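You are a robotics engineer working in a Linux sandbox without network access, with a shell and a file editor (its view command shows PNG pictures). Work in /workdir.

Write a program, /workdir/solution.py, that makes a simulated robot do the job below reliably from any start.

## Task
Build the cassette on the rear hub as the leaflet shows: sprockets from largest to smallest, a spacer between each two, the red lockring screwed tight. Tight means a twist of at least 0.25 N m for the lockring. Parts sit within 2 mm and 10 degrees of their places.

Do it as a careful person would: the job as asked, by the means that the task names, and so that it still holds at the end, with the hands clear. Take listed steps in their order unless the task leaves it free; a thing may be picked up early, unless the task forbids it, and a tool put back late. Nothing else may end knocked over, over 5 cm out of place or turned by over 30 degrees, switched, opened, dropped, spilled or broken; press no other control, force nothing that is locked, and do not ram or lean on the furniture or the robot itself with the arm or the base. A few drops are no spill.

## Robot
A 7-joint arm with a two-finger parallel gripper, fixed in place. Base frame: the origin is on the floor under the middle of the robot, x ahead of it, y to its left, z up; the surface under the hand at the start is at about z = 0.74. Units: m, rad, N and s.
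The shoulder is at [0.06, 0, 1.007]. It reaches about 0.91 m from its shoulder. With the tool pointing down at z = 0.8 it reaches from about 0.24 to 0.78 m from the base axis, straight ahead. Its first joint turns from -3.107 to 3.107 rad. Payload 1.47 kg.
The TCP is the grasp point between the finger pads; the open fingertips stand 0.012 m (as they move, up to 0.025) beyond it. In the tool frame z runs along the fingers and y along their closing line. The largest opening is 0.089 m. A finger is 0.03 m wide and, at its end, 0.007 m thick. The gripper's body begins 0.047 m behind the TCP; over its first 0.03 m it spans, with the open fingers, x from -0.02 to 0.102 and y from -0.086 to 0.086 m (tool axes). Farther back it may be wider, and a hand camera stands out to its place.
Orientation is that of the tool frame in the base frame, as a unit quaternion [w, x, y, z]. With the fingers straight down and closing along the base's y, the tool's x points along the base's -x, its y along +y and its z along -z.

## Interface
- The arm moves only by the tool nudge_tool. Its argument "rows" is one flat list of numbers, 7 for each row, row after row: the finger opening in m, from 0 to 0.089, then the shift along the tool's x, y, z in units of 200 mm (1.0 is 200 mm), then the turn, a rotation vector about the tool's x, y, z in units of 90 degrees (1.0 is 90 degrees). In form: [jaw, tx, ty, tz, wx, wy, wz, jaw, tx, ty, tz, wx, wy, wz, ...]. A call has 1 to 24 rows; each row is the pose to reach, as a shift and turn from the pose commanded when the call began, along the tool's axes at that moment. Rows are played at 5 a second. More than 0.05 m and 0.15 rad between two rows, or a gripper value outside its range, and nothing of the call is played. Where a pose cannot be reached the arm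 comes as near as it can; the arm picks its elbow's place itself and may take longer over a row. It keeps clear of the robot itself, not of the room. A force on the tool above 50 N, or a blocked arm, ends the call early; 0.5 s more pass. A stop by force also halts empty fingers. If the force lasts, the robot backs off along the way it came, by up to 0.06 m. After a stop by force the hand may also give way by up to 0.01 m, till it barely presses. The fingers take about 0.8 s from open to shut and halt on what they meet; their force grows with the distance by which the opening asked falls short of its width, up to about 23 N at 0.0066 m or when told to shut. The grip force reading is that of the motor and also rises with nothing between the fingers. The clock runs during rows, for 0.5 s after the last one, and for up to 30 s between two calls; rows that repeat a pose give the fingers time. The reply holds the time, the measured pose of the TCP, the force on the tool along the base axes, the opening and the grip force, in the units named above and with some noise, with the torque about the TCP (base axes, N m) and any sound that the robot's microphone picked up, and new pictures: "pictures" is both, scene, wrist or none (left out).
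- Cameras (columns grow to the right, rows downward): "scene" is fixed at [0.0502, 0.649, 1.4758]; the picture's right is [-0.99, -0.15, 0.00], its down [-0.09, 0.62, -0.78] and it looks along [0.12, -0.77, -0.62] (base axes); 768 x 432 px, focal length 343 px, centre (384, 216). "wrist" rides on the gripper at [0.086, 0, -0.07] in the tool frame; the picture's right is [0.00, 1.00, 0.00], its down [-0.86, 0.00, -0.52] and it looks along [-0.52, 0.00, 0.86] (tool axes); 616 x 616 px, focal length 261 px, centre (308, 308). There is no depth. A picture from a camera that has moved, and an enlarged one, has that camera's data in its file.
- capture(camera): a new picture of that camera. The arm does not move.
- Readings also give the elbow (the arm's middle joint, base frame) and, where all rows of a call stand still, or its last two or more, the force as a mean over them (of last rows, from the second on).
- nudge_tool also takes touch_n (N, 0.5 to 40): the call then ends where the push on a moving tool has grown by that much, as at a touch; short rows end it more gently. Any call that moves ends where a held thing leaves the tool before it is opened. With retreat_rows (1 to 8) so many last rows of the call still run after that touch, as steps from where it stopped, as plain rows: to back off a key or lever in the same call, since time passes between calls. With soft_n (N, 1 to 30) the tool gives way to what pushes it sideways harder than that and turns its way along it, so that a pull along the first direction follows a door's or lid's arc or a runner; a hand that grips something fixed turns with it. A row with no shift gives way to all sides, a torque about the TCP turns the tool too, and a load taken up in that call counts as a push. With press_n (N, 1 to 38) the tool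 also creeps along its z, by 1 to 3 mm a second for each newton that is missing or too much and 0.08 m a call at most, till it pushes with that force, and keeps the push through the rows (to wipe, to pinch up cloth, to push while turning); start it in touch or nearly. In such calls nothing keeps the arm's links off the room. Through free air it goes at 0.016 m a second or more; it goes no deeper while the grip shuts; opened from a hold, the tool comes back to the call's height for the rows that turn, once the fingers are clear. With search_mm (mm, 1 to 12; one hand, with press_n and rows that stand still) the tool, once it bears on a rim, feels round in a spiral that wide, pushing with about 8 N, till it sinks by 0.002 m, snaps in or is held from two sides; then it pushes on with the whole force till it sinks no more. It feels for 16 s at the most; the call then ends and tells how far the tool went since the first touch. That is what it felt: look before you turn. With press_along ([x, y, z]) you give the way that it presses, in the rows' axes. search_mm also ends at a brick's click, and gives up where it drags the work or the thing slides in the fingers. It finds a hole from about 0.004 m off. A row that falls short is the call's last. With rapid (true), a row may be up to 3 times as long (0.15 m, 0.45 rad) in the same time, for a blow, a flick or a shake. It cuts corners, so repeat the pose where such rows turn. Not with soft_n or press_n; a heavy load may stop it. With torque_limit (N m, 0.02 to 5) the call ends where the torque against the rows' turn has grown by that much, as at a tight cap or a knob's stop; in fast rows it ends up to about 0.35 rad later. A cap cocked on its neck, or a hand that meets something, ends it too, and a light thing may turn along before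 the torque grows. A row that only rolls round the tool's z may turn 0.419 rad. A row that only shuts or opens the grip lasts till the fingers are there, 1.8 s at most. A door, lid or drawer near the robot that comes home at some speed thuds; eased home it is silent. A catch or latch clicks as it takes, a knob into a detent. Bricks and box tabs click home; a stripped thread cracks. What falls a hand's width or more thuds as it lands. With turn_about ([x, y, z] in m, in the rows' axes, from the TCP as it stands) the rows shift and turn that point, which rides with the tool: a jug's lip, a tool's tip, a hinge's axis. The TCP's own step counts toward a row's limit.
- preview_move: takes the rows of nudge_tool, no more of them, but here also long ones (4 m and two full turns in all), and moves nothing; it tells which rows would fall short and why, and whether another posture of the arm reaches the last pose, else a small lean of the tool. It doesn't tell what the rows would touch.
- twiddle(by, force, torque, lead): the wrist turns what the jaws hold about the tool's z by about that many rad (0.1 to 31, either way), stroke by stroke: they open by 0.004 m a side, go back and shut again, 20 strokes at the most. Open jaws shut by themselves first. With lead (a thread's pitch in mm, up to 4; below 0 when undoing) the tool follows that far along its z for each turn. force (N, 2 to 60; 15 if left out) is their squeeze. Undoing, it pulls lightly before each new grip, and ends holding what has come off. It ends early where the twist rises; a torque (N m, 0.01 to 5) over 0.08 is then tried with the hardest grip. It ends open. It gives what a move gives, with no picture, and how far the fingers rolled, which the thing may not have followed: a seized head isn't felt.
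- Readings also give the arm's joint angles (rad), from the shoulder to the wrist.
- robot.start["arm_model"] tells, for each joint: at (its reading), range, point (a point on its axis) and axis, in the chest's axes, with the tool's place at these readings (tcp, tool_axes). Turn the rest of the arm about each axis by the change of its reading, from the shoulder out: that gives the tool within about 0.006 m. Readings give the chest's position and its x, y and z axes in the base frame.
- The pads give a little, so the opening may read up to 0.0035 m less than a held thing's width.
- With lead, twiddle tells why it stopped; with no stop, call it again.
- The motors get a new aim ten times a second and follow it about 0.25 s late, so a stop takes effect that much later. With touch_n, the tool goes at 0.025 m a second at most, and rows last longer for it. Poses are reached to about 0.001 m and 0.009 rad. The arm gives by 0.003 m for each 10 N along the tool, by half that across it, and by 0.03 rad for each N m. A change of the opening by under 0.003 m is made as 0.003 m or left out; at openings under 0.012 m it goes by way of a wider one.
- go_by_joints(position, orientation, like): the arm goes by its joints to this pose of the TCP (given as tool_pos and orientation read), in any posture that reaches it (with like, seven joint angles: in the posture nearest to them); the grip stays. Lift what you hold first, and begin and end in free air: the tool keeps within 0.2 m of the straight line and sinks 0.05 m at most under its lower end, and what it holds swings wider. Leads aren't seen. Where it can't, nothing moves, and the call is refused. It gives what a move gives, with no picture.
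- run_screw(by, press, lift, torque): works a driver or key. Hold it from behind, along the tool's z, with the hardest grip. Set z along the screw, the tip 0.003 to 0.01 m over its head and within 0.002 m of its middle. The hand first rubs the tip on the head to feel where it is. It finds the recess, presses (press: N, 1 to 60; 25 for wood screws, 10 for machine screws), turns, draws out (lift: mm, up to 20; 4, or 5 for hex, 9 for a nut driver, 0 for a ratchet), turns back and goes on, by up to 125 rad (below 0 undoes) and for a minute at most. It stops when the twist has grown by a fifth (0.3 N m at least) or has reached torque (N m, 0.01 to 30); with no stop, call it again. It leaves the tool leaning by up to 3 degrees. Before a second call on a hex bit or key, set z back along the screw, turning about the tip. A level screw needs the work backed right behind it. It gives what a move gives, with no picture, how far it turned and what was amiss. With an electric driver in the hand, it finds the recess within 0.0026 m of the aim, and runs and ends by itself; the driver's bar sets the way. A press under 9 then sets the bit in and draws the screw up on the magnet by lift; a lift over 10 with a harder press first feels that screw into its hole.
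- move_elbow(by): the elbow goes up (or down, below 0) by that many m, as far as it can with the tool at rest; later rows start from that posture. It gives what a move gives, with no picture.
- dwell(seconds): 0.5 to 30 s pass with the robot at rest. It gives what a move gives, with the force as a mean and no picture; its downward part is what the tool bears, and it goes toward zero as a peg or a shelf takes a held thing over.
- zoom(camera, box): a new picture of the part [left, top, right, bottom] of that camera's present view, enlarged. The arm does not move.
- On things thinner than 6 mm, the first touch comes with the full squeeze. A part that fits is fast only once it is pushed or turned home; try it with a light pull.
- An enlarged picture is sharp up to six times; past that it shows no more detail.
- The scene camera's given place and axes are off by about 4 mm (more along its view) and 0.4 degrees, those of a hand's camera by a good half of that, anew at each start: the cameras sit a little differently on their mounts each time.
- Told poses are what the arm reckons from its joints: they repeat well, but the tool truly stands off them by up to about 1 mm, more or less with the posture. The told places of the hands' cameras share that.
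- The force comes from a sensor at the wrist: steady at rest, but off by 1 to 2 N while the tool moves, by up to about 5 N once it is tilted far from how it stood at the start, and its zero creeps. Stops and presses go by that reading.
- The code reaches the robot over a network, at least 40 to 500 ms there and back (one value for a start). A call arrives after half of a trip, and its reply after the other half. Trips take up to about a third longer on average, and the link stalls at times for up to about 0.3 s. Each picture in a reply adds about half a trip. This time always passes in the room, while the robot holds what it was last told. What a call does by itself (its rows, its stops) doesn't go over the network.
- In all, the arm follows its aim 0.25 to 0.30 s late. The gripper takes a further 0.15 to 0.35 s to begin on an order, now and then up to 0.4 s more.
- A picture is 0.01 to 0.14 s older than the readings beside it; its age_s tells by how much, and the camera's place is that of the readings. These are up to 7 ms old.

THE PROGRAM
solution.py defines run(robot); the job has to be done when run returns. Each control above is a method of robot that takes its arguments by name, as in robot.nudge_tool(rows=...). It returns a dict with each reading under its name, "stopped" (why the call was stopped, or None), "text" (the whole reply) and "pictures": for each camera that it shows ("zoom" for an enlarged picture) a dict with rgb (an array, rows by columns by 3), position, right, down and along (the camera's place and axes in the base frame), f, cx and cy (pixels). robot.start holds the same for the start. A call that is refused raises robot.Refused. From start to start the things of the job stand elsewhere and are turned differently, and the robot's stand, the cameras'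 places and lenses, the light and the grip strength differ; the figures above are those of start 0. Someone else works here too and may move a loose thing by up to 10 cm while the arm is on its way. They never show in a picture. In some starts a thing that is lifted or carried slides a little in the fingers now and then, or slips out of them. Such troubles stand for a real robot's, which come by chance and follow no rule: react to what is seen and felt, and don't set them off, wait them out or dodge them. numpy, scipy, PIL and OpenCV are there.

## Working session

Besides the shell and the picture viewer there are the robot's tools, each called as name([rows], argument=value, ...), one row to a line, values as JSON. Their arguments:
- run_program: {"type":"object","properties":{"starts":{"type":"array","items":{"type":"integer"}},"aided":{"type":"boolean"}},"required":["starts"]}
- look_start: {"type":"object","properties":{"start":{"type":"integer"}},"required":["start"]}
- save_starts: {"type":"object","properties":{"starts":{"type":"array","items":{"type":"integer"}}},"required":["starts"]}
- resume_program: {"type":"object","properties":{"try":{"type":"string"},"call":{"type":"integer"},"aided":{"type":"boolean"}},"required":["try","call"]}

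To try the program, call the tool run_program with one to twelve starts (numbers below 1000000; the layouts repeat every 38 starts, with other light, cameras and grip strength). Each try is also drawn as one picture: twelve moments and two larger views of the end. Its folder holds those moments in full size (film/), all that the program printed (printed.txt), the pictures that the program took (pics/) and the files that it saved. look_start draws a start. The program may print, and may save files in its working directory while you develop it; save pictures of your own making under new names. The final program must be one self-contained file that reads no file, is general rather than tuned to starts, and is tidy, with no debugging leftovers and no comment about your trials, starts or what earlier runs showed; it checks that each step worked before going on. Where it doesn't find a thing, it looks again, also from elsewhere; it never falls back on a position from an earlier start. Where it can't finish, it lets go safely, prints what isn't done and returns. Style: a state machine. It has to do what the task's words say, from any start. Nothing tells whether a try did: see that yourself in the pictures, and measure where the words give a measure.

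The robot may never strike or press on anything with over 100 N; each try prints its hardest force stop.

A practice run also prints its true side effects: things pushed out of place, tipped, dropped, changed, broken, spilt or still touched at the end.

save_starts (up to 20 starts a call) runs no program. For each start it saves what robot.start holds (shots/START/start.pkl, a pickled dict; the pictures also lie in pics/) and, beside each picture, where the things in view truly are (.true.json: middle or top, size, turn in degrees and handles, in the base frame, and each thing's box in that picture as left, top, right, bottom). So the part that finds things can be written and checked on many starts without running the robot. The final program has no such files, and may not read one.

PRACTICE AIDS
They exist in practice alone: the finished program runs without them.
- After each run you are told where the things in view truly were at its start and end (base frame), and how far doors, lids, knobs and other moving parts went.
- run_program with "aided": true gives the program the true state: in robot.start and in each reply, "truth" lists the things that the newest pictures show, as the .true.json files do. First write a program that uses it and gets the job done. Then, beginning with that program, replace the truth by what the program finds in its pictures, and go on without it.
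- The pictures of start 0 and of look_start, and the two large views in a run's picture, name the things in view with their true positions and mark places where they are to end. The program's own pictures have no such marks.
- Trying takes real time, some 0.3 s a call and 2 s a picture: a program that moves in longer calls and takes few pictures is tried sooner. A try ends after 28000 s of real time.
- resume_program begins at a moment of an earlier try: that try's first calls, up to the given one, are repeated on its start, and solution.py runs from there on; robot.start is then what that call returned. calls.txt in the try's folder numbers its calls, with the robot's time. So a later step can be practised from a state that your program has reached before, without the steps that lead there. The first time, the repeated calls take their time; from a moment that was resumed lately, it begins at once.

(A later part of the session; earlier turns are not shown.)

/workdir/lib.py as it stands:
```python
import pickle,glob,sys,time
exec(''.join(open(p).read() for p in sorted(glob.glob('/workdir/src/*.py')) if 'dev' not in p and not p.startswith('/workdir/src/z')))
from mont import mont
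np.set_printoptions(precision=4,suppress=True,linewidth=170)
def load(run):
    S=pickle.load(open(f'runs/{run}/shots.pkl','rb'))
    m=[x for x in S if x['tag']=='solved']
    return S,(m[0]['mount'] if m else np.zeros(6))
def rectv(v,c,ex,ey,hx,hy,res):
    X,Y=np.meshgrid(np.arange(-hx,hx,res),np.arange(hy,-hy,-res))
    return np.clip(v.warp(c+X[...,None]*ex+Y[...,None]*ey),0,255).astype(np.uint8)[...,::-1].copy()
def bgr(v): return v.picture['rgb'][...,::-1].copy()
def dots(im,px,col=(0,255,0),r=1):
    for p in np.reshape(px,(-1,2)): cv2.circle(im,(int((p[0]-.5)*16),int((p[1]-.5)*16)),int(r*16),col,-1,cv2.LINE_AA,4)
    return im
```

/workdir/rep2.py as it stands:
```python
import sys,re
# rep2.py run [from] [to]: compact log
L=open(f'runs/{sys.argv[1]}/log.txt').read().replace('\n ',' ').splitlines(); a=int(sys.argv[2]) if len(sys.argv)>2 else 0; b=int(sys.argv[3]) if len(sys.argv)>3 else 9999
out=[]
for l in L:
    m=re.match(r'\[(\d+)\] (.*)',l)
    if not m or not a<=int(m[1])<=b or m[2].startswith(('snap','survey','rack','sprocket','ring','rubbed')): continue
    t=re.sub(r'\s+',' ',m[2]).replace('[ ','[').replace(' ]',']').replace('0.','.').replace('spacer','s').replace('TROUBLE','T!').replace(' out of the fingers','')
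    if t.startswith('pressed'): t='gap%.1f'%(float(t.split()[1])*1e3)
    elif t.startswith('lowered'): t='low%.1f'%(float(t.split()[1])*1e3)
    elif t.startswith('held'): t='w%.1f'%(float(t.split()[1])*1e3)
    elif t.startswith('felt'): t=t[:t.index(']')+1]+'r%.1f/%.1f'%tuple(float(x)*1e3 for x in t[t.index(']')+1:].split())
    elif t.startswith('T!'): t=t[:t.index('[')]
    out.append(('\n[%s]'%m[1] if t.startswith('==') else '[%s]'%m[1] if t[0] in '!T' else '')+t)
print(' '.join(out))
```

View /workdir/v/m.png

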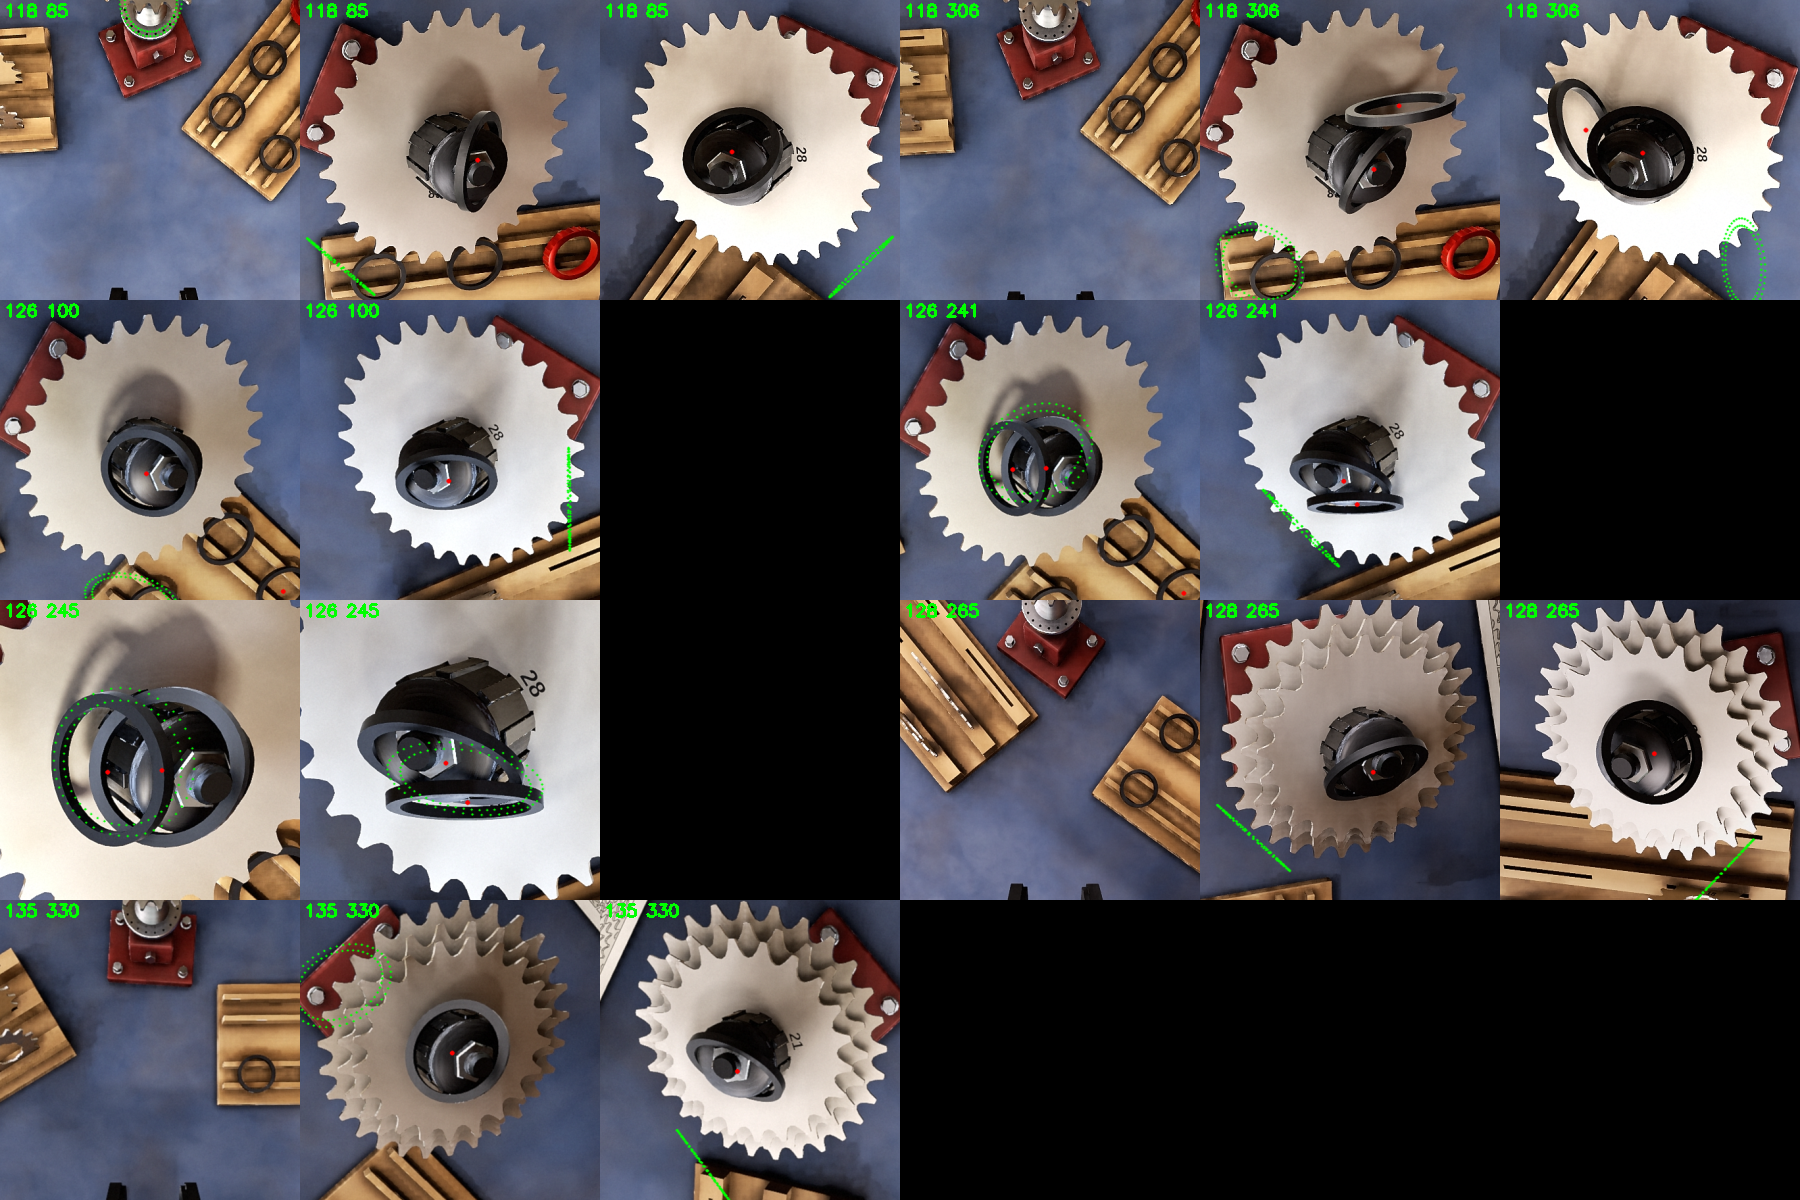

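```bash
cd /workdir && python3 rep2.py 052_start120 300 700 | cut -c1-1300; echo; python3 rep2.py 052_start135 60 700 | cut -c1-900 | tail -12; echo;  python3 rep2.py 052_start128 740 1100 | cut -c1-900
```

```text
felt [.2 -. .3]r12.6/0.3 low27.2 gap0.2 
[315]== part s [319]!true [([.477, -.372, .759], 0)] [323]!glimpse s [.5787 -.203 .8783] .2228 [327]!glimpse s [.6321 -.1879 .7543] .1996 [331]!close s [.6348 -.192 .7848] 83.0063 .1807 [335]!glimpse s [.5533 .0029 .7539] .1619 [339]!close s [.552 .0037 .7593] 47.5561 .1224 [343]!glimpse s [.5209 .2105 .7622] .147 [347]!close s [.5185 .2122 .7578] 45.9761 .0988 [378]!glimpse s [.5549 .0038 .7513] .1796 [378]!glimpse s [.5531 -.0026 .7596] .1424 [378]!glimpse s [.5089 -.2722 .7595] .4439 [382]!close s [.5088 -.2724 .7605] 4.8122 .6548 grip [. . -1.] -66.0 .0327 w41.1 low49.5 [397]!axle not felt [397]T! fit_flat it has shifted in the fingers  
[405]== part s grip [. . -1.] -66.0 .0327 w41.1 low49.5 felt [. . .]r13.0/0.2 low23.9 gap0.0 gap0.2 gap0.0 
[443]== part 18 grip [.0421 .0067 -.9991] 99.0466 .0249 low49.4 felt [-.1 . .]r12.7/0.4 low32.7 gap0.2 
[475]== part s grip [. . -1.] -66.0 .0327 w41.1 [489]!DROP 1.0615 [.5167 -.2661 .9759] [489]T! carry_flat it slipped (test)  
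[491]== part s [493]!true [([.477, -.372, .759], 0), ([.658, -.236, .742], 0)] [497]!glimpse s [.6309 -.0969 .8809] .2174 [501]!glimpse s [.6349 -.1867 .7513] .197 [505]!close s [.6347 -.191 .7606] 72.2502 .1802 [509]!glimpse s [.5528 .0024 .7539] .1638 [513]!close s [.5537 .0039 .7575] 36.7001 .118 [517]!glimpse s [.5215 .2116 .7568] .1468 [521]!close s [.5181 .2122 .7564] 46.4993 .1051 [552]!glimpse s [.5552 .0042 .749] .1795 [552]!glimpse s [.5535 -.0003 .7569] .1438 [552]!glimpse s [.4107 -.2898 .7532] .1502 [552]!glimpse s [.554 .0038 .7508] .1691 [552]!glimpse s [.5511 .0033 .7549] .1466 [552]!glimpse s [.5181 -.2384 .7558] .1618 [552]T! search it is not in sight  gap-3.3 [559]T! check_ring it is not in its place  
[562]== part s [564]!true [([.477, -.372, .759], 0), ([.658, -.236, .742], 0)] [568]!glimpse s [.5782 -.2043 .8786] .2241 [572]!glimpse s [.5527 .0035 .7556] .1692 [576]!close s [.5529 .0033 .7536] 39.5254 .1155 [580]!glimpse s [.64 -.1852 .7559] .2343 [584]!close s [.6385 -.1859 .7602] 84.0059 .1755 [588]!glimpse s [.6609 .0232 .7623] .146 [592]!close s [.6627 .0208 .751] 25.4123 .1281 [623]!glimpse s [.5553 .0043 .7496] .1789 [623]!glimpse s [.552 -.0003 .7575] .1571 [623]!glimpse s [.4099 -.29 .7545] .1606 [623]!glimpse s [.551 .0041 .7547] .1693 [623]!glimpse s [.5514 .0037 .7548] .1408 [623]!glimpse s [.5148 -.2409 .751] .1766 [623]T! search it is not in sight  [624]!true [([.477, -.372, .759], 0), ([.658, -.236, .742], 0)] [624]!GIVEUP s

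[195]== part s [197]!true [([.547, .264, .759], 0)] [203]!glimpse s [.4461 .5282 .8817] .1683 [207]!glimpse s [.5418 .3642 .7675] .3402 [211]!close s [.5403 .37 .7606] 9.3815 .5672 grip [.0061 -.0094 -.9999] 33.1059 .01 [216]!floor -.0012 w41.6 
[228]== part s grip [. . -1.] -42.0 .0327 w41.6 low49.5 felt [-.2 .9 .]r13.1/0.2 low19.6 gap0.1 gap0.0 gap0.1 
[266]== part 21 grip [.0083 .047 -.9989] 169.9903 .0341 low48.8 felt [4.2 -. 4.7]r11.7/0.1 felt [.1 . -.2]r12.5/0.3 low33.3 gap0.2 
[305]== part s grip [. . -1.] -42.0 .0327 w41.2 [320]!DROP 2.8701 [.4914 .5001 .9584] [320]T! carry_flat it slipped (test)  
[322]== part s [324]!true [([.548, .262, .759], 0), ([.497, .504, .887], 41)] [330]!glimpse s [.4797 .4618 .9129] .168 [336]!glimpse s [.521 .5196 .7629] .2259 [342]!close s [.5455 .4913 .7576] 58.6789 .1524 [346]!glimpse s [.6111 .1839 .7511] .1495 [350]!close s [.61 .1832 .7534] 38.8852 .1112 [354]!glimpse s [.1359 .5234 .7572] .1542 [358]!close s [.1765 .5129 .7658] 76.8424 .1162 [379]!glimpse s [.3471 .4848 .7522] .1606 [379]!glimpse s [.1315 .524 .7535] .1638 [379]!glimpse s [.5498 .2618 .7601] .4757 [383]!close s [.5492 .2623 .7601] 1.0021 .7097 grip [. . -1.] -42.0 .0327 w41.6 low49.9 felt [2.1 -1.8 .]r10.0/1.3 felt [2.3 -1.5 .]r10.3/1.2 felt [1.8 -2.8 -.]r9.5/1.6 [413]T! fit_flat it has shifted in the fingers  
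[421]== part s grip [. . -1.] -42.0 .0327 w41.2 low49.0 felt [1.8 -2.1 .]r10.2/1.2 felt [1.7 -2. .]r10.4/1.2 felt [1.3 -3. -.]r9.9/1.4 [453]T! fit_flat it has shifted in the fingers  
[461]== part s grip [. . -1.] -42.0 .0327 w41.2 low49.6 felt [2.9 -1.1 -.]r10.1/1.3 felt [2.4 -2.3 -.]r9.6/1.6 felt [1.1 -3.3 .]r9.9/1.4 low45.1 gap19.0 gap13.0 gap2.5 [507]T! check_ring it is not in its place  
[510]== part s [512]!true [] [518]!glimpse s [.5279 .4519 .8751] .1418 [524]!glimpse s [.6035 .5534 .7493] .2793 [528]!close s [.6 .5558 .7438] 4.087 .5429 [528]T! pick_lying the hand cannot get at it  
[529]== part s [531]!true [] [535]!close s [.6001 .5557 .7436] 2.7008 .5299 [535]T! pick_lying the hand cannot get at it  
[536]== part s [538]!true [] [542]!close s [.6012 .5533 .7501] 29.3232 .4696 grip [-.1081 .4534 -.8847] 13.4082 .0042 [545]T! pick_lying the hand met something  
[548]== part s [550]!true [] [554]!close s [.5999 .5558 .7438] .8047 .5436 [554]T! pick_lying the hand cannot get at it  
[555]== part s [557]!true [] [561]!close s [.6 .5556 .7433] .8655 .6038 [561]T! pick_lying the hand cannot get at it  [562]!true [] [562]!GIVEUP s

gap0.3 
[748]== part s [752]!true [([.724, .387, .742], 180)] [758]!glimpse s [.5786 .3525 .9003] .1421 [764]!glimpse s [.6071 .2208 .7594] .579 [768]!close s [.6073 .2204 .7597] 4.2751 .677 grip [. . -1.] -9.0 .0327 w41.3 [780]!DROP 1.2587 [.6193 .2682 .9796] [780]T! carry_flat it slipped (test)  
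[782]== part s [784]!true [([.724, .387, .742], 180), ([.62, .262, .751], 154)] [790]!glimpse s [.5741 .3478 .9123] .1534 [796]!glimpse s [.6212 .2616 .7512] .5358 [800]!close s [.6211 .2614 .751] 25.7767 .6495 grip [.0098 -.0013 -1.] -97.7263 .0245 [805]!floor .0086 [805]T! pick_lying the fingers met something  
[808]== part s [810]!true [([.724, .387, .742], 180), ([.62, .262, .751], 154)] [814]!close s [.6211 .2612 .7505] 25.7086 .6286 grip [-.046 .001 -.9989] -91.2614 .0226 [819]!floor .0071 [819]T! pick_lying the fingers met something  
[822]== part s [824]!true [([.724, .387, .742], 180), ([.62, .261, .751], 154)] [828]!close s [.6212 .261 .7508] 25.8382 .6115 grip [.1432 -.0695 -.9873] -115.8964 .0184 [833]!floor .0043 [835]T! pick_lying the fingers did not close on it  
[838]== part s [840]!true [([.724, .387, .742], 180), ([.601, .262, .753], 148)] [844]!close s [.6013 .262 .7528] 32.2394 .6102 grip [-.2408 -.0539 -.9691] -53.6797 .0086 w41.9 
[859]== part s grip [. . -1.] -9.0 .0327 w41.9 low49.8 felt [-.7 .7 .]r13.2/0.2 low30.9 gap-0.1 gap-0.1 gap-0.1 
[896]== part 16 grip [-.0016 .0004 -1.] 75.2641 .0691 low49.7 felt [1.1 -. .]r12.5/0.3 low38.9 gap0.5 
[928]== part s [932]!true [([.724, .387, .742], 180)] [938]!glimpse s [.5675 .3579 .9077] .1483 [942]!glimpse s [.5132 .0461 .751] .1527 [946]!close s [.5153 .0446 .7511] 29.0427 .1342 [952]!glimpse s [.414 .4081 .7541] .1327 [956]!close s [.4149 .4106 .7555] 37.5984 .1199 [962]!glimpse s [.4147 .4083 .7533] .1494 [966]!close s [.4148 .4107 .7546] 38.0869 .1138 [987]!glimpse s [.4143 .4094 .753] .165 [987]!glimpse s [.4147 .41 .7531] .1507 [987]!glimpse s [.5141 .0487 .7536] .1244 [987]!glimpse s [.4145 .4098 .753] .1665 [987]!glimpse s [.4145 .4106 .7524] .1568 [987]!glimpse s [.7871 .2865 .7708] .1605 [987]T!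 search it is not in sight  gap-3.2 [994]T! check_ring it is not in its place  
[997]== part s [999]!true [([.724, .387, .742], 180)] [1005]!glimpse s [.5569 .3623 .8841] .1389 [1011]!glimpse s [.724 .3813 .7506] .3211 [1015]!close s [.7247 .3867 .743] 2.6939 .6074 grip [-. .5878 -.809] 9.0 .0096 [1019]T! pick_lying the hand met something  
[1022]== part s [1024]!true [([.724, .387, .742], 180)] [1028]!close s [.725 .3853 .7457] 15.9349 .4879 grip [.0639 .5318 -.8445] 54.8436 .0074 [1031]T! pick_lying the hand met something  
[1034]== part s [1036]!true [([.724, .387, .742], 180)] [1040]!close s [.7247 .3868 .7435] 4.2001 .5649 grip [.0367 .5877 -.8083] 91.6635 .0038 [1044]!floor .001 w41.3 [1051]!DROP .6902 [.7189 .3183 .9415] [1051]T! pick_lying it slipped (test)  
[1054]== part s [1056]!true [([.694, .31, .742], 180)] [1062]!glimpse s [.5589 .3782 .9044] .161 [1068]!glimpse s [.6948 .3095 .7426] .4682 [1074]!close s [.6948 .3095 .7424] .5078 .6809 grip [. . -1.] -75.0 .008 [1078]!floor .0007 w42.2 
[1090]== part s grip [. . -1.] -9.0 .0327 w42.2
```

```bash
cd /workdir && python3 t13.py 052 table | awk '!/none/ || $7>0.25' | cut -c1-110
```

```text
Still running in the background as job /tmp/bash_jobs.1000/8d9f02127e98 (pid 11519).
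```

```bash
cd /workdir; cat /tmp/bash_jobs.1000/8d9f02127e98/rc 2>/dev/null; tail -60 /tmp/bash_jobs.1000/8d9f02127e98/stdout; wc -l src/*.py; ls
```

```text
  123 src/a_head.py
  116 src/b_view.py
   73 src/c1_hub.py
  205 src/c2_parts.py
  240 src/d_arm.py
   52 src/dev.py
    6 src/dev_hooks.py
   45 src/dev_inject.py
  728 src/e_job.py
   10 src/z_run.py
 1598 total
build.py
dev2.py
dev_base.py
ed.py
exp.py
geo.py
good_035.py
hubfit0.py
hubfit1.py
kin.py
kin_body.py
lib.py
loose.py
mont.py
pics
rep.py
rep2.py
runs
shots
snaps.py
solution.py
src
src_v1
src_v2
src_v3
src_v4
start0
t10.py
t11.py
t12.py
t13.py
t2.py
t3.py
t4.py
t5.py
t6.py
t7.py
t8.py
t9.py
t_col.py
v
```

```bash
cd /workdir; cat src/a_head.py src/b_view.py src/c1_hub.py
```

```text
"""Builds a bicycle cassette on an upright rear hub.

Sprockets are pinched by their faces out of the rack, turned level (number up)
and lowered onto the splines by feel. Spacers and the lockring are taken by
their rims from above. Each part is pressed home and its height is checked
before the next one is fetched. Units: m, rad, N.
"""
from contextlib import suppress
from itertools import product

import cv2
import numpy as np
from scipy.ndimage import map_coordinates
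from scipy.optimize import least_squares
from scipy.spatial.transform import Rotation

UP = np.array([0.0, 0.0, 1.0])
DEG = np.pi / 180
TABLE_Z = 0.74
TRAVEL_Z = 0.975            # height of the TCP at which the fingers clear everything
EYE_Z = 1.05                # height of the hand camera for close looks

# The hub; heights are counted from the top of its upper flange.
FLANGE_Z = TABLE_Z + 0.112
HOLE_COUNT, HOLE_CIRCLE = 18, 0.025
SPLINE_PITCH, SPLINE_RADIUS, SPLINE_HALF = 40 * DEG, 0.0173, 6.7 * DEG
SEAT, SPLINE_TOP, THREAD_TOP, AXLE_TOP = 0.006, 0.0353, 0.041, 0.053
AXLE_RADIUS, AXLE_LEVEL = 0.005, 0.049

# The parts. A sprocket goes by its number of teeth.
TEETH = (28, 24, 21, 18, 16, 14)
SPACER, LOCKRING = "spacer", "lockring"
STACK = (28, SPACER, 24, SPACER, 21, SPACER, 18, SPACER, 16, SPACER, 14, LOCKRING)
SPROCKET_THICK, SPACER_THICK, LOCKRING_THICK = 0.0018, 0.0036, 0.009
RING_OUTER, CHAIN_PITCH = 0.021, 0.0127
TOOTH_SHARES = np.array([0.075, 0.18, 0.30, 0.40, 0.5])          # of a pitch, from a tooth's middle
TOOTH_RISES = np.array([2.8, 0.0, -2.6, -3.7, -4.0]) / 1000      # over the pitch circle
BORE_ANGLES = np.array([-10, 0, 10, 10.3, 20, 29.7]) * DEG       # the bore's corners over one spline
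BORE_RADII = np.repeat([0.0166, 0.0177], 3)

# The trays. A sprocket's slot lies so far to the right of and behind the rack's middle.
TRAY_SIZE, TRAY_TOP = (0.25, 0.14), TABLE_Z + 0.024
SLOTS = {28: (0.0625, 0.049), 24: (-0.0625, 0.049), 21: (-0.0625, 0.0),
         18: (0.0625, 0.0), 16: (0.0625, -0.049), 14: (-0.0625, -0.049)}
SLOT_Z, RAIL_Z = TABLE_Z + 0.007, TABLE_Z + 0.017


# ---------------------------------------------------------------- geometry

def unit(v):
    v = np.asarray(v, float)
    return v / np.linalg.norm(v)


def heading(angle):
    return np.array([np.cos(angle), np.sin(angle), 0.0])


def bearing(v):
    return float(np.arctan2(v[1], v[0]))


def turn(rotvec):
    return cv2.Rodrigues(np.asarray(rotvec, float))[0]


def turn_of(matrix):
    return Rotation.from_matrix(matrix).as_rotvec()


def axes(z, x):
    """The frame with this z axis whose x axis is nearest to x."""
    z = unit(z)
    x = unit(x - z * (z @ x))
    return np.column_stack([x, np.cross(z, x), z])


def at_height(point, z):
    return np.array([point[0], point[1], z])


def wrap(angle, period=2 * np.pi):
    return (angle + period / 2) % period - period / 2


def pitch_radius(teeth):
    return CHAIN_PITCH / (2 * np.sin(np.pi / teeth))


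def rim_radius(part):
    return pitch_radius(part) + TOOTH_RISES[0] if part in TEETH else RING_OUTER


def bore_radius(part):
    return {SPACER: 0.0177, LOCKRING: 0.0165}.get(part, 0.0169)


def thickness(part):
    return {SPACER: SPACER_THICK, LOCKRING: LOCKRING_THICK}.get(part, SPROCKET_THICK)


def overreach(part):
    """How far the fingertips reach under a part that is held by its edges."""
    return 0.004 if part == SPACER else 0.002


def name_of(part):
    return f"{part}-tooth sprocket" if part in TEETH else part


def fingertip(opening):
    """How far the fingertips stand beyond the TCP; they swing on 55 mm links."""
    return np.sqrt(0.055 ** 2 - (opening / 2 - 0.009) ** 2) - 0.030


class Trouble(Exception):
    """A step did not work out."""


class OutOfReach(Trouble):
    """The arm has no good posture for a pose."""


# ---------------------------------------------------------------- pictures

class View:
    """A picture with its camera; mount is a correction (shift, turn) in the camera's axes."""

    def __init__(self, picture, mount=np.zeros(6)):
        self.picture = picture
        self.rgb = picture["rgb"].astype(np.float32)
        self.focal = picture["f"]
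        self.centre = np.array([picture["cx"], picture["cy"]])
        self.set_mount(mount)

    def set_mount(self, mount):
        told = np.column_stack([self.picture[k] for k in ("right", "down", "along")])
        self.eye = self.picture["position"] + told @ mount[:3]
        self.axes = told @ turn(mount[3:])

    def pixel(self, points):
        local = (points - self.eye) @ self.axes
        return self.centre + self.focal * local[..., :2] / np.maximum(local[..., 2:], 1e-3)

    def on_level(self, pixels, z):
        """Where the rays through these pixels meet the height z."""
        rays = np.c_[(pixels - self.centre) / self.focal, np.ones(len(pixels))] @ self.axes.T
        return self.eye + rays * ((z - self.eye[2]) / rays[:, 2:])

    def sample(self, image, points):
        pixels = self.pixel(points) - 0.5
        return map_coordinates(image, [pixels[..., 1], pixels[..., 0]], order=1, mode="nearest")

    def warp(self, points):
        pixels = (self.pixel(points) - 0.5).astype(np.float32)
        return cv2.remap(self.rgb, pixels[..., 0], pixels[..., 1], cv2.INTER_LINEAR)


class Plan:
    """What a view shows of a level plane, as seen from straight above."""

    def __init__(self, view, middle, half, step):
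        self.step = step
        line = np.arange(-round(half / step), round(half / step) + 1) * step
        self.points = middle + np.stack(np.broadcast_arrays(line[None], line[:, None], 0.0), -1)
        self.rgb = view.warp(self.points)
        self.seen = self.rgb.sum(-1) > 0
        red, green, blue = np.log(self.rgb + 6).transpose(2, 0, 1)
        self.light, self.warmth = np.log(self.rgb.mean(-1) + 6), red - blue
        self.red = ramp(red - green, 0.55, 0.8)
        self.wood = ramp(self.warmth, 0.25, 0.45) * (1 - self.red)
        self.table = ramp(-self.warmth, 0.03, 0.13)

    def black(self):
        """Where it is darker and greyer than the wood in view."""
        wood = self.wood >= min(0.5, self.wood.max())
        grey = ramp(-abs(self.warmth / max(0.6, np.median(self.warmth[wood])) - 0.15), -0.65, -0.25)
        dark = ramp(np.median(self.light[wood]) - self.light, 0.3, 0.9)
        return (grey + dark) / 2 * (1 - self.red) * self.seen

    def offsets(self, reach):
        """The x and y of the cells of a kernel of that reach."""
        line = np.arange(-int(reach / self.step) - 1, int(reach / self.step) + 2) * self.step
        return np.meshgrid(line, line)

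    def point(self, column, row):
        return self.points[0, 0] + np.array([column, row, 0.0]) * self.step


def ramp(values, low, high):
    return np.clip((values - low) / (high - low), 0, 1).astype(np.float32)


def mean_under(image, kernel):
    kernel = kernel.astype(np.float32)
    return cv2.filter2D(image, -1, kernel / kernel.sum(), borderType=cv2.BORDER_CONSTANT)


def peaks(score, apart, count):
    """The highest separate peaks as (value, column, row)."""
    score, found = score.copy(), []
    for _ in range(count):
        _, value, _, (column, row) = cv2.minMaxLoc(score)
        found.append((value, column, row))
        cv2.circle(score, (column, row), int(apart), -1e6, -1)
    return found


def find_trays(view, middle, half):
    """Wooden rectangles on the table as (middle, direction of the long side), best first."""
    plan = Plan(view, at_height(middle, TABLE_Z + 0.01), half, 0.004)
    x, y = plan.offsets(0.17)
    inside, around = plan.wood - plan.table, plan.table - plan.wood
    yaws = np.arange(0, 180, 3) * DEG
    scores = []
    for yaw in yaws:
        out = np.maximum(abs(x * np.cos(yaw) + y * np.sin(yaw)) - TRAY_SIZE[0] / 2,
                         abs(y * np.cos(yaw) - x * np.sin(yaw)) - TRAY_SIZE[1] / 2)
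        within, beside = mean_under(inside, out < 0), mean_under(around, (out > 0) & (out < 0.02))
        scores.append(np.where(np.minimum(within, beside + 0.3) > 0.4, within + beside, 0))
    scores = np.array(scores)
    return [(plan.point(column, row), yaws[scores[:, row, column].argmax()])
            for value, column, row in peaks(scores.max(0), 0.14 / plan.step, 2) if value > 0]


def find_red_feet(view, middle, half):
    """Red patches on the table that could be the hub's foot, the likeliest first."""
    plan = Plan(view, at_height(middle, TABLE_Z + 0.01), half, 0.002)
    radius = np.hypot(*plan.offsets(0.08))
    score = mean_under(plan.red, radius < 0.06) * mean_under(plan.table, abs(radius - 0.07) < 0.01)
    feet = []
    for value, column, row in peaks(score, 0.08 / plan.step, 3):
        near = np.linalg.norm(plan.points - plan.point(column, row), axis=-1) < 0.075
        patch = plan.points[near & (plan.red > 0.5)]
        if value > 0.01 and len(patch):
            feet.append(patch.mean(0))
    return feet


def find_holes(view, guess, reach):
    """The flange's middle and the pixels of its spoke holes, or None."""
    plan = Plan(view, guess, reach + 0.03, 0.0002)
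    light = cv2.GaussianBlur(plan.light, (0, 0), 1.2)
    patch = cv2.getStructuringElement(cv2.MORPH_ELLIPSE, (21, 21))
    dark = cv2.morphologyEx(light, cv2.MORPH_BLACKHAT, patch)
    spots = []
    _, labels, stats, _ = cv2.connectedComponentsWithStats((dark > 0.35).astype(np.uint8))
    for label, (left, top, width, height, area) in enumerate(stats):
        if 55 < area < 220 and area > 0.62 * width * height and 0.72 < width / height < 1.38:
            box = np.s_[top:top + height, left:left + width]
            weight = (labels[box] == label) * np.minimum(dark[box], 0.6 * dark[box].max())
            spots.append((plan.points[box] * weight[..., None]).sum((0, 1)) / weight.sum())
    spots = np.array(spots).reshape(-1, 3)
    flat = spots[:, 0] + 1j * spots[:, 1]
    best, best_middle = np.zeros(len(flat), bool), None
    for i, j in zip(*np.nonzero(abs(abs(flat[:, None] - flat) - 0.021) < 0.013)):
        chord = flat[j] - flat[i]
        middle = flat[i] + chord / 2 + 1j * chord * np.sqrt(HOLE_CIRCLE ** 2 / abs(chord) ** 2 - 0.25)
        ring = middle + (flat[i] - middle) * np.exp(2j * np.pi * np.arange(HOLE_COUNT) / HOLE_COUNT)
        fits = abs(flat[:, None] - ring).min(1) < 0.0009
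        if fits.sum() > best.sum():
            best, best_middle = fits, middle
    if best.sum() < 6:
        return None
    return np.array([best_middle.real, best_middle.imag, guess[2]]), view.pixel(spots[best])


def solve_hub(sightings, guess):
    """The flange's middle, the bearing of a hole and the camera's mount error from
    several (view, hole pixels)."""
    def spokes(values):
        for view, pixels in sightings:
            view.set_mount(values[4:])
            places = view.on_level(pixels, values[2]) - values[:3]
            yield places[:, 0] + 1j * places[:, 1]

    def misfit(values):
        seen = np.concatenate(list(spokes(values)))
        slip = wrap(np.angle(seen) - values[3], 2 * np.pi / HOLE_COUNT)
        return np.r_[(abs(seen) - HOLE_CIRCLE) / 0.0004, slip * HOLE_CIRCLE / 0.0004,
                     (values[2] - FLANGE_Z) / 0.0005, values[4:7] / 0.002, values[7:] / 0.004]

    values = np.r_[guess, np.zeros(7)]
    phases = [np.exp(1j * HOLE_COUNT * np.angle(s - ring_middle(s))).sum() for s in spokes(values)]
    values[3] = np.angle(sum(phases)) / HOLE_COUNT
    values = least_squares(lambda v: np.r_[np.concatenate([abs(s) for s in spokes(np.r_[v, 0, 0, 0])])
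                                           - HOLE_CIRCLE, 0.1 * v[4:], v[2:4] - values[2:4]],
                           values[:7], x_scale=0.001).x
    fit = least_squares(misfit, np.r_[values, 0, 0, 0], x_scale=0.001, loss="soft_l1")
    return fit.x[:3], fit.x[3], fit.x[4:], np.median(abs(fit.fun)) * 0.0004


def ring_middle(points):
    """The middle of the circle through these points of the complex plane."""
    x, y, _ = np.linalg.lstsq(np.c_[2 * points.real, 2 * points.imag, np.ones(len(points))],
                              abs(points) ** 2, rcond=None)[0]
    return x + 1j * y


def spline_evidence(view, flange, phase):
    """How strongly upright edges show where splines at this bearing would have them."""
    light = cv2.GaussianBlur(np.log(view.rgb.mean(-1) + 6), (0, 0), 1.0)
    middles = phase + SPLINE_PITCH * np.arange(9)
    middles = middles[abs(wrap(middles - bearing(view.eye - flange))) < 50 * DEG]
    angles = (middles[:, None, None] + np.array([-SPLINE_HALF, SPLINE_HALF])[:, None]
              + np.linspace(-2.5, 2.5, 11) * DEG)[..., None]
    heights = np.linspace(SEAT + 0.004, SPLINE_TOP - 0.004, 40)
    points = flange + np.stack(np.broadcast_arrays(
        SPLINE_RADIUS * np.cos(angles), SPLINE_RADIUS * np.sin(angles), heights), -1)
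    return np.ptp(view.sample(light, points).mean(-1), axis=-1).mean()
```

```bash
cd /workdir; cat src/c2_parts.py
```

```text
def outline(part):
    """The corners of a part's rim and of its bore, each a loop with the metal on its left."""
    if part in TEETH:
        shares = np.r_[-TOOTH_SHARES[::-1], TOOTH_SHARES[:-1]]
        rises = np.r_[TOOTH_RISES[::-1], TOOTH_RISES[:-1]]
        rim = (pitch_radius(part) + rises) * np.exp(2j * np.pi * (np.arange(part)[:, None] + shares) / part)
        bore = BORE_RADII * np.exp(1j * (SPLINE_PITCH * np.arange(9)[:, None] + BORE_ANGLES))
    else:
        circle = np.exp(2j * np.pi * np.arange(48) / 48)
        rim, bore = RING_OUTER * circle, bore_radius(part) * circle
    return [np.c_[z.real, z.imag, 0 * z.real] for z in (rim.ravel(), bore.ravel()[::-1])]


class Edges:
    """The edges in a view of a part, whichever of their sides is the brighter. Poses come
    in bulk, as middles and frames. A frame's z is the part's axis, its x points at a tooth.
    What shows in front of or behind the body that the hidden points span is left out."""

    def __init__(self, view, part, place, hidden):
        self.view, self.part, self.loops = view, part, outline(part)
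        self.per_mm = 0.001 * view.focal / ((place - view.eye) @ view.axes[:, 2])
        colours = self.blur(np.log(view.rgb + 15), 0.22)
        slopes = (cv2.Sobel(colours, -1, 1, 0) + 1j * cv2.Sobel(colours, -1, 0, 1)) * self.per_mm / 8
        # The square of a slope keeps an edge's direction and drops its sign.
        flow = (slopes ** 2).sum(-1) / ((abs(slopes) ** 2).sum(-1) + 0.03)
        self.open = np.ones(flow.shape, np.float32)
        if len(hidden):
            cv2.fillConvexPoly(self.open, cv2.convexHull(np.int32(view.pixel(hidden))), 0.0)
        self.flow = np.float32(np.dstack([flow.real, flow.imag]) * self.open[..., None])
        self.rims = self.blur(np.linalg.norm(self.flow, axis=-1), 2.2)
        red = ramp(colours[..., 0] - colours[..., 1], 0.5, 0.75)
        self.colour = red if part == LOCKRING else ramp(colours[..., 2] - colours[..., 0], -0.5, -0.3)
        if part in TEETH:
            self.rims = self.blur(self.rims - np.linalg.norm(self.blur(self.flow, 2.2), axis=-1), 1.0)
        else:
            self.rims = self.blur(red, 2.0) if part == LOCKRING else self.rims * ramp(self.blur(1 - red, 2.0), 0.5, 0.8)

    def blur(self, image, millimetres):
        return cv2.GaussianBlur(image, (0, 0), max(0.6, millimetres * self.per_mm))

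    def pixels(self, middles, frames, points):
        """Where the part's points show, as complex numbers, a row for each pose."""
        view = self.view
        local = np.float32(view.axes.T @ frames).reshape(-1, 3) @ np.float32(points.T)
        local = local.reshape(len(frames), 3, -1) + np.float32((middles - view.eye) @ view.axes)[..., None]
        x, y, z = local.transpose(1, 0, 2)
        return (x + 1j * y) * (np.float32(view.focal) / z) + np.complex64(complex(*view.centre - 0.5))

    @staticmethod
    def at(image, pixels):
        return cv2.remap(image, pixels.real.copy(), pixels.imag.copy(), cv2.INTER_LINEAR)

    def guesses(self, floors, rng, count=30000):
        """Random poses with the lowest point between these heights and the rim on some edge."""
        radius, weights = rim_radius(self.part), self.rims.ravel().astype(float).clip(1e-4) ** 3
        row, column = np.divmod(rng.choice(len(weights), count, p=weights / weights.sum()), self.rims.shape[1])
        angles = rng.uniform(0, 2 * np.pi, (count, 3))
        angles[:, 1] = np.arccos(rng.uniform(0, 1, count) ** (1.0 if self.part in TEETH else 0.4))
        frames = Rotation.from_euler("ZXZ", angles).as_matrix()
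        spokes = (radius - 0.003) * frames[..., 0]
        heights = rng.uniform(*floors, count) + radius * np.sin(angles[:, 1]) + spokes[:, 2]
        return self.view.on_level(np.c_[column, row] + 0.5, heights[:, None]) - spokes, frames

    def roughly(self, middles, frames):
        """How well each pose has a rim of the part's size, and none inside it."""
        rim = rim_radius(self.part) - (0.0035 if self.part in TEETH else 0.0018)
        inside = 0.5 * (rim + 0.016) if self.part in TEETH else 0.011
        circle = np.array([heading(angle) for angle in np.arange(0, 360, 15) * DEG])
        pixels = self.pixels(middles, frames, np.r_[rim * circle, inside * circle[::2]])
        values = np.sqrt(self.at(self.rims, pixels).clip(0))
        return values[:, :24].mean(1) - 0.6 * values[:, 24:].mean(1)

    def exactly(self, middles, frames, flow):
        """How many mm of the outline show at each pose, and how many could.
        What a straight edge would give as well is left out of both.
        Of a ring only the silhouette counts, where it has the ring's colour."""
        toward = np.einsum("ni,nij->nj", self.view.eye - middles, frames)
        lift = frames[..., 2] * np.sign(toward[:, 2:]) * thickness(self.part) / 2
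        ring, wanted, seen = self.part not in TEETH, [], []
        for loop in self.loops:
            wall_shows = toward @ np.cross(np.roll(loop, -1, 0) - loop, UP).T > 0
            for face, shows in ((lift, ~wall_shows if ring else True), (-lift, wall_shows)):
                corners = self.pixels(middles + face, frames, loop)
                sides = np.roll(corners, -1, 1) - corners
                wanted.append(-sides ** 2 / (abs(sides) + 1e-6) * shows * self.at(self.open, corners))
                seen.append(self.at(flow, corners + sides / 2).view(np.complex64)[..., 0])
                if ring:
                    wall = loop * (RING_OUTER - 0.0018) / np.linalg.norm(loop[0])
                    seen[-1] *= self.at(self.colour, self.pixels(middles + face, frames, wall))
        wanted, seen = np.hstack(wanted), np.hstack(seen)
        lengths = abs(wanted)
        telling = np.conj(wanted - lengths * wanted.sum(1, keepdims=True) / (lengths.sum(1, keepdims=True) + 1e-6))
        return np.real([seen * telling, wanted / (lengths + 1e-6) * telling]).sum(-1) / self.per_mm


class Finder:
    """Fits a part's pose to some views. The part's lowest point lies between the floors."""

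    def __init__(self, views, part, place, floors, hidden=()):
        self.edges = [Edges(view, part, place, hidden) for view in views]
        self.part, self.radius, self.floors = part, rim_radius(part), floors
        self.rng = np.random.default_rng()
        self.soft, self.sharp = self.clearness(0.9), self.clearness(0.3)

    def rough(self, middles, frames):
        return sum(view.roughly(middles, frames) for view in self.edges) - self.misplaced(middles, frames) / 20

    def misplaced(self, middles, frames):
        level = abs(frames[:, 2, 2]).clip(0, 1)
        lowest = middles[:, 2] - self.radius * np.sqrt(1 - level ** 2) - level * thickness(self.part) / 2
        return ((lowest - lowest.clip(*self.floors)) / 0.01) ** 2

    def clearness(self, millimetres):
        """A score for poses: the share of the outline that shows within so many millimetres."""
        flows = [view.blur(view.flow, millimetres) for view in self.edges]

        def score(middles, frames):
            shown, possible = sum(view.exactly(middles, frames, flow) for view, flow in zip(self.edges, flows))
            return shown / (possible + 2000 * self.radius) - self.misplaced(middles, frames)
        return score

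    @staticmethod
    def best(score, middles, frames, count, apart=0.008):
        """The best poses that differ from each other, in their order."""
        order, kept = np.argsort(-score(middles, frames))[:3000], []
        while len(order) and len(kept) < count:
            kept.append(order[0])
            alike = ((np.linalg.norm(middles[order] - middles[order[0]], axis=1) < apart)
                     & (abs(frames[order, :, 2] @ frames[order[0], :, 2]) > 0.97))
            order = order[~alike]
        return middles[kept], frames[kept]

    @staticmethod
    def choose(score, middles, frames, shifts, turns):
        """Each pose changed by the best of its shifts and turns."""
        count, brood = shifts.shape[:2]
        middles = (middles[:, None] + shifts).reshape(-1, 3)
        frames = np.repeat(frames, brood, 0) @ Rotation.from_rotvec(turns.reshape(-1, 3)).as_matrix()
        chosen = score(middles, frames).reshape(count, brood).argmax(1) + brood * np.arange(count)
        return middles[chosen], frames[chosen]

    def climb(self, score, middles, frames, spread, rounds, brood):
        """Improves each pose by random steps that start at spread and shrink."""
        for size in spread * 0.75 ** np.arange(rounds):
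            steps = self.rng.normal(size=(len(middles), brood, 6)) * size
            steps *= self.rng.uniform(0.2, 1, (len(middles), brood, 1))
            steps[:, 0] = 0
            middles, frames = self.choose(score, middles, frames, steps[..., :3], steps[..., 3:] / self.radius)
        return middles, frames

    def spin(self, score, middles, frames, teeth):
        """Each sprocket's pose spun by the best of these numbers of teeth."""
        if self.part not in TEETH:
            return middles, frames
        turns = np.tile(np.outer(teeth * 2 * np.pi / self.part, UP), (len(middles), 1, 1))
        return self.choose(score, middles, frames, 0 * turns, turns)

    def settle(self, *poses):
        """The middle, frame and clearness of the best pose near any of these."""
        poses = self.spin(self.soft, *poses, np.arange(6) / 6)
        poses = self.best(self.soft, *self.climb(self.soft, *poses, 0.0025, 5, 40), 8, 0.001)
        poses = self.best(self.soft, *self.climb(self.soft, *poses, 0.002, 7, 100), 3, 0.001)
        poses = self.best(self.sharp, *self.climb(self.sharp, *poses, 0.001, 9, 150), 1)
        middles, frames = self.spin(self.sharp, *poses, np.arange(9))
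        return middles[0], frames[0], self.sharp(middles, frames)[0]

    def standing(self, middle, yaw):
        """The fit of a sprocket that stands near this place, along this direction."""
        line = np.arange(-0.016, 0.017, 0.002)
        grid = middle + np.stack(np.broadcast_arrays(line[:, None], line, 0.0), -1).reshape(-1, 3)
        frames = Rotation.from_euler("ZXZ", [(yaw + swing, np.pi / 2 + lean, 0.4 * np.pi * step / self.part)
                                             for swing in (-0.04, 0.04) for lean in (-0.06, 0.06)
                                             for step in range(5)]).as_matrix()
        poses = np.repeat(grid, len(frames), 0), np.tile(frames, (len(grid), 1, 1))
        return self.settle(*self.best(self.soft, *poses, 16, 0.003))

    def anywhere(self, allowed):
        """The fit of the part in any pose whose middle is allowed."""
        def score(middles, frames):
            return self.rough(middles, frames) - 10.0 * ~allowed(middles)

        found = [self.best(score, *view.guesses(self.floors, self.rng), 12) for view in self.edges * 8]
        poses = self.climb(score, *map(np.concatenate, zip(*found)), 0.006, 7, 40)
        return self.settle(*self.best(score, *poses, 40))


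def find_rings(view, part, middle, half, step):
    """The middles of the spacers, or lockrings, that lie on the board's rails, the clearest first."""
    level = RAIL_Z + (LOCKRING_THICK / 2 if part == LOCKRING else SPACER_THICK)
    plan = Plan(view, at_height(middle, level), half, step)
    colour = plan.red if part == LOCKRING else plan.black()
    radius, inner = np.hypot(*plan.offsets(0.027)), bore_radius(part)
    band = ramp(radius, inner - step, inner + step) * ramp(-radius, -RING_OUTER - step, step - RING_OUTER)
    beside = (abs(radius - (inner + RING_OUTER) / 2) < 0.007) * (1 - band)
    score = mean_under(colour, band) - mean_under(colour, beside)
    rings = []
    for value, column, row in peaks(score, 0.03 / step, 8):
        if value > 0.33:
            near = np.linalg.norm(plan.points - plan.point(column, row), axis=-1) < 0.005
            weight = np.maximum(score - 0.85 * value, 0) * near
            middle = (plan.points * weight[..., None]).sum((0, 1)) / weight.sum()
            rings.append(at_height(middle, RAIL_Z + thickness(part) / 2))
    return rings
```

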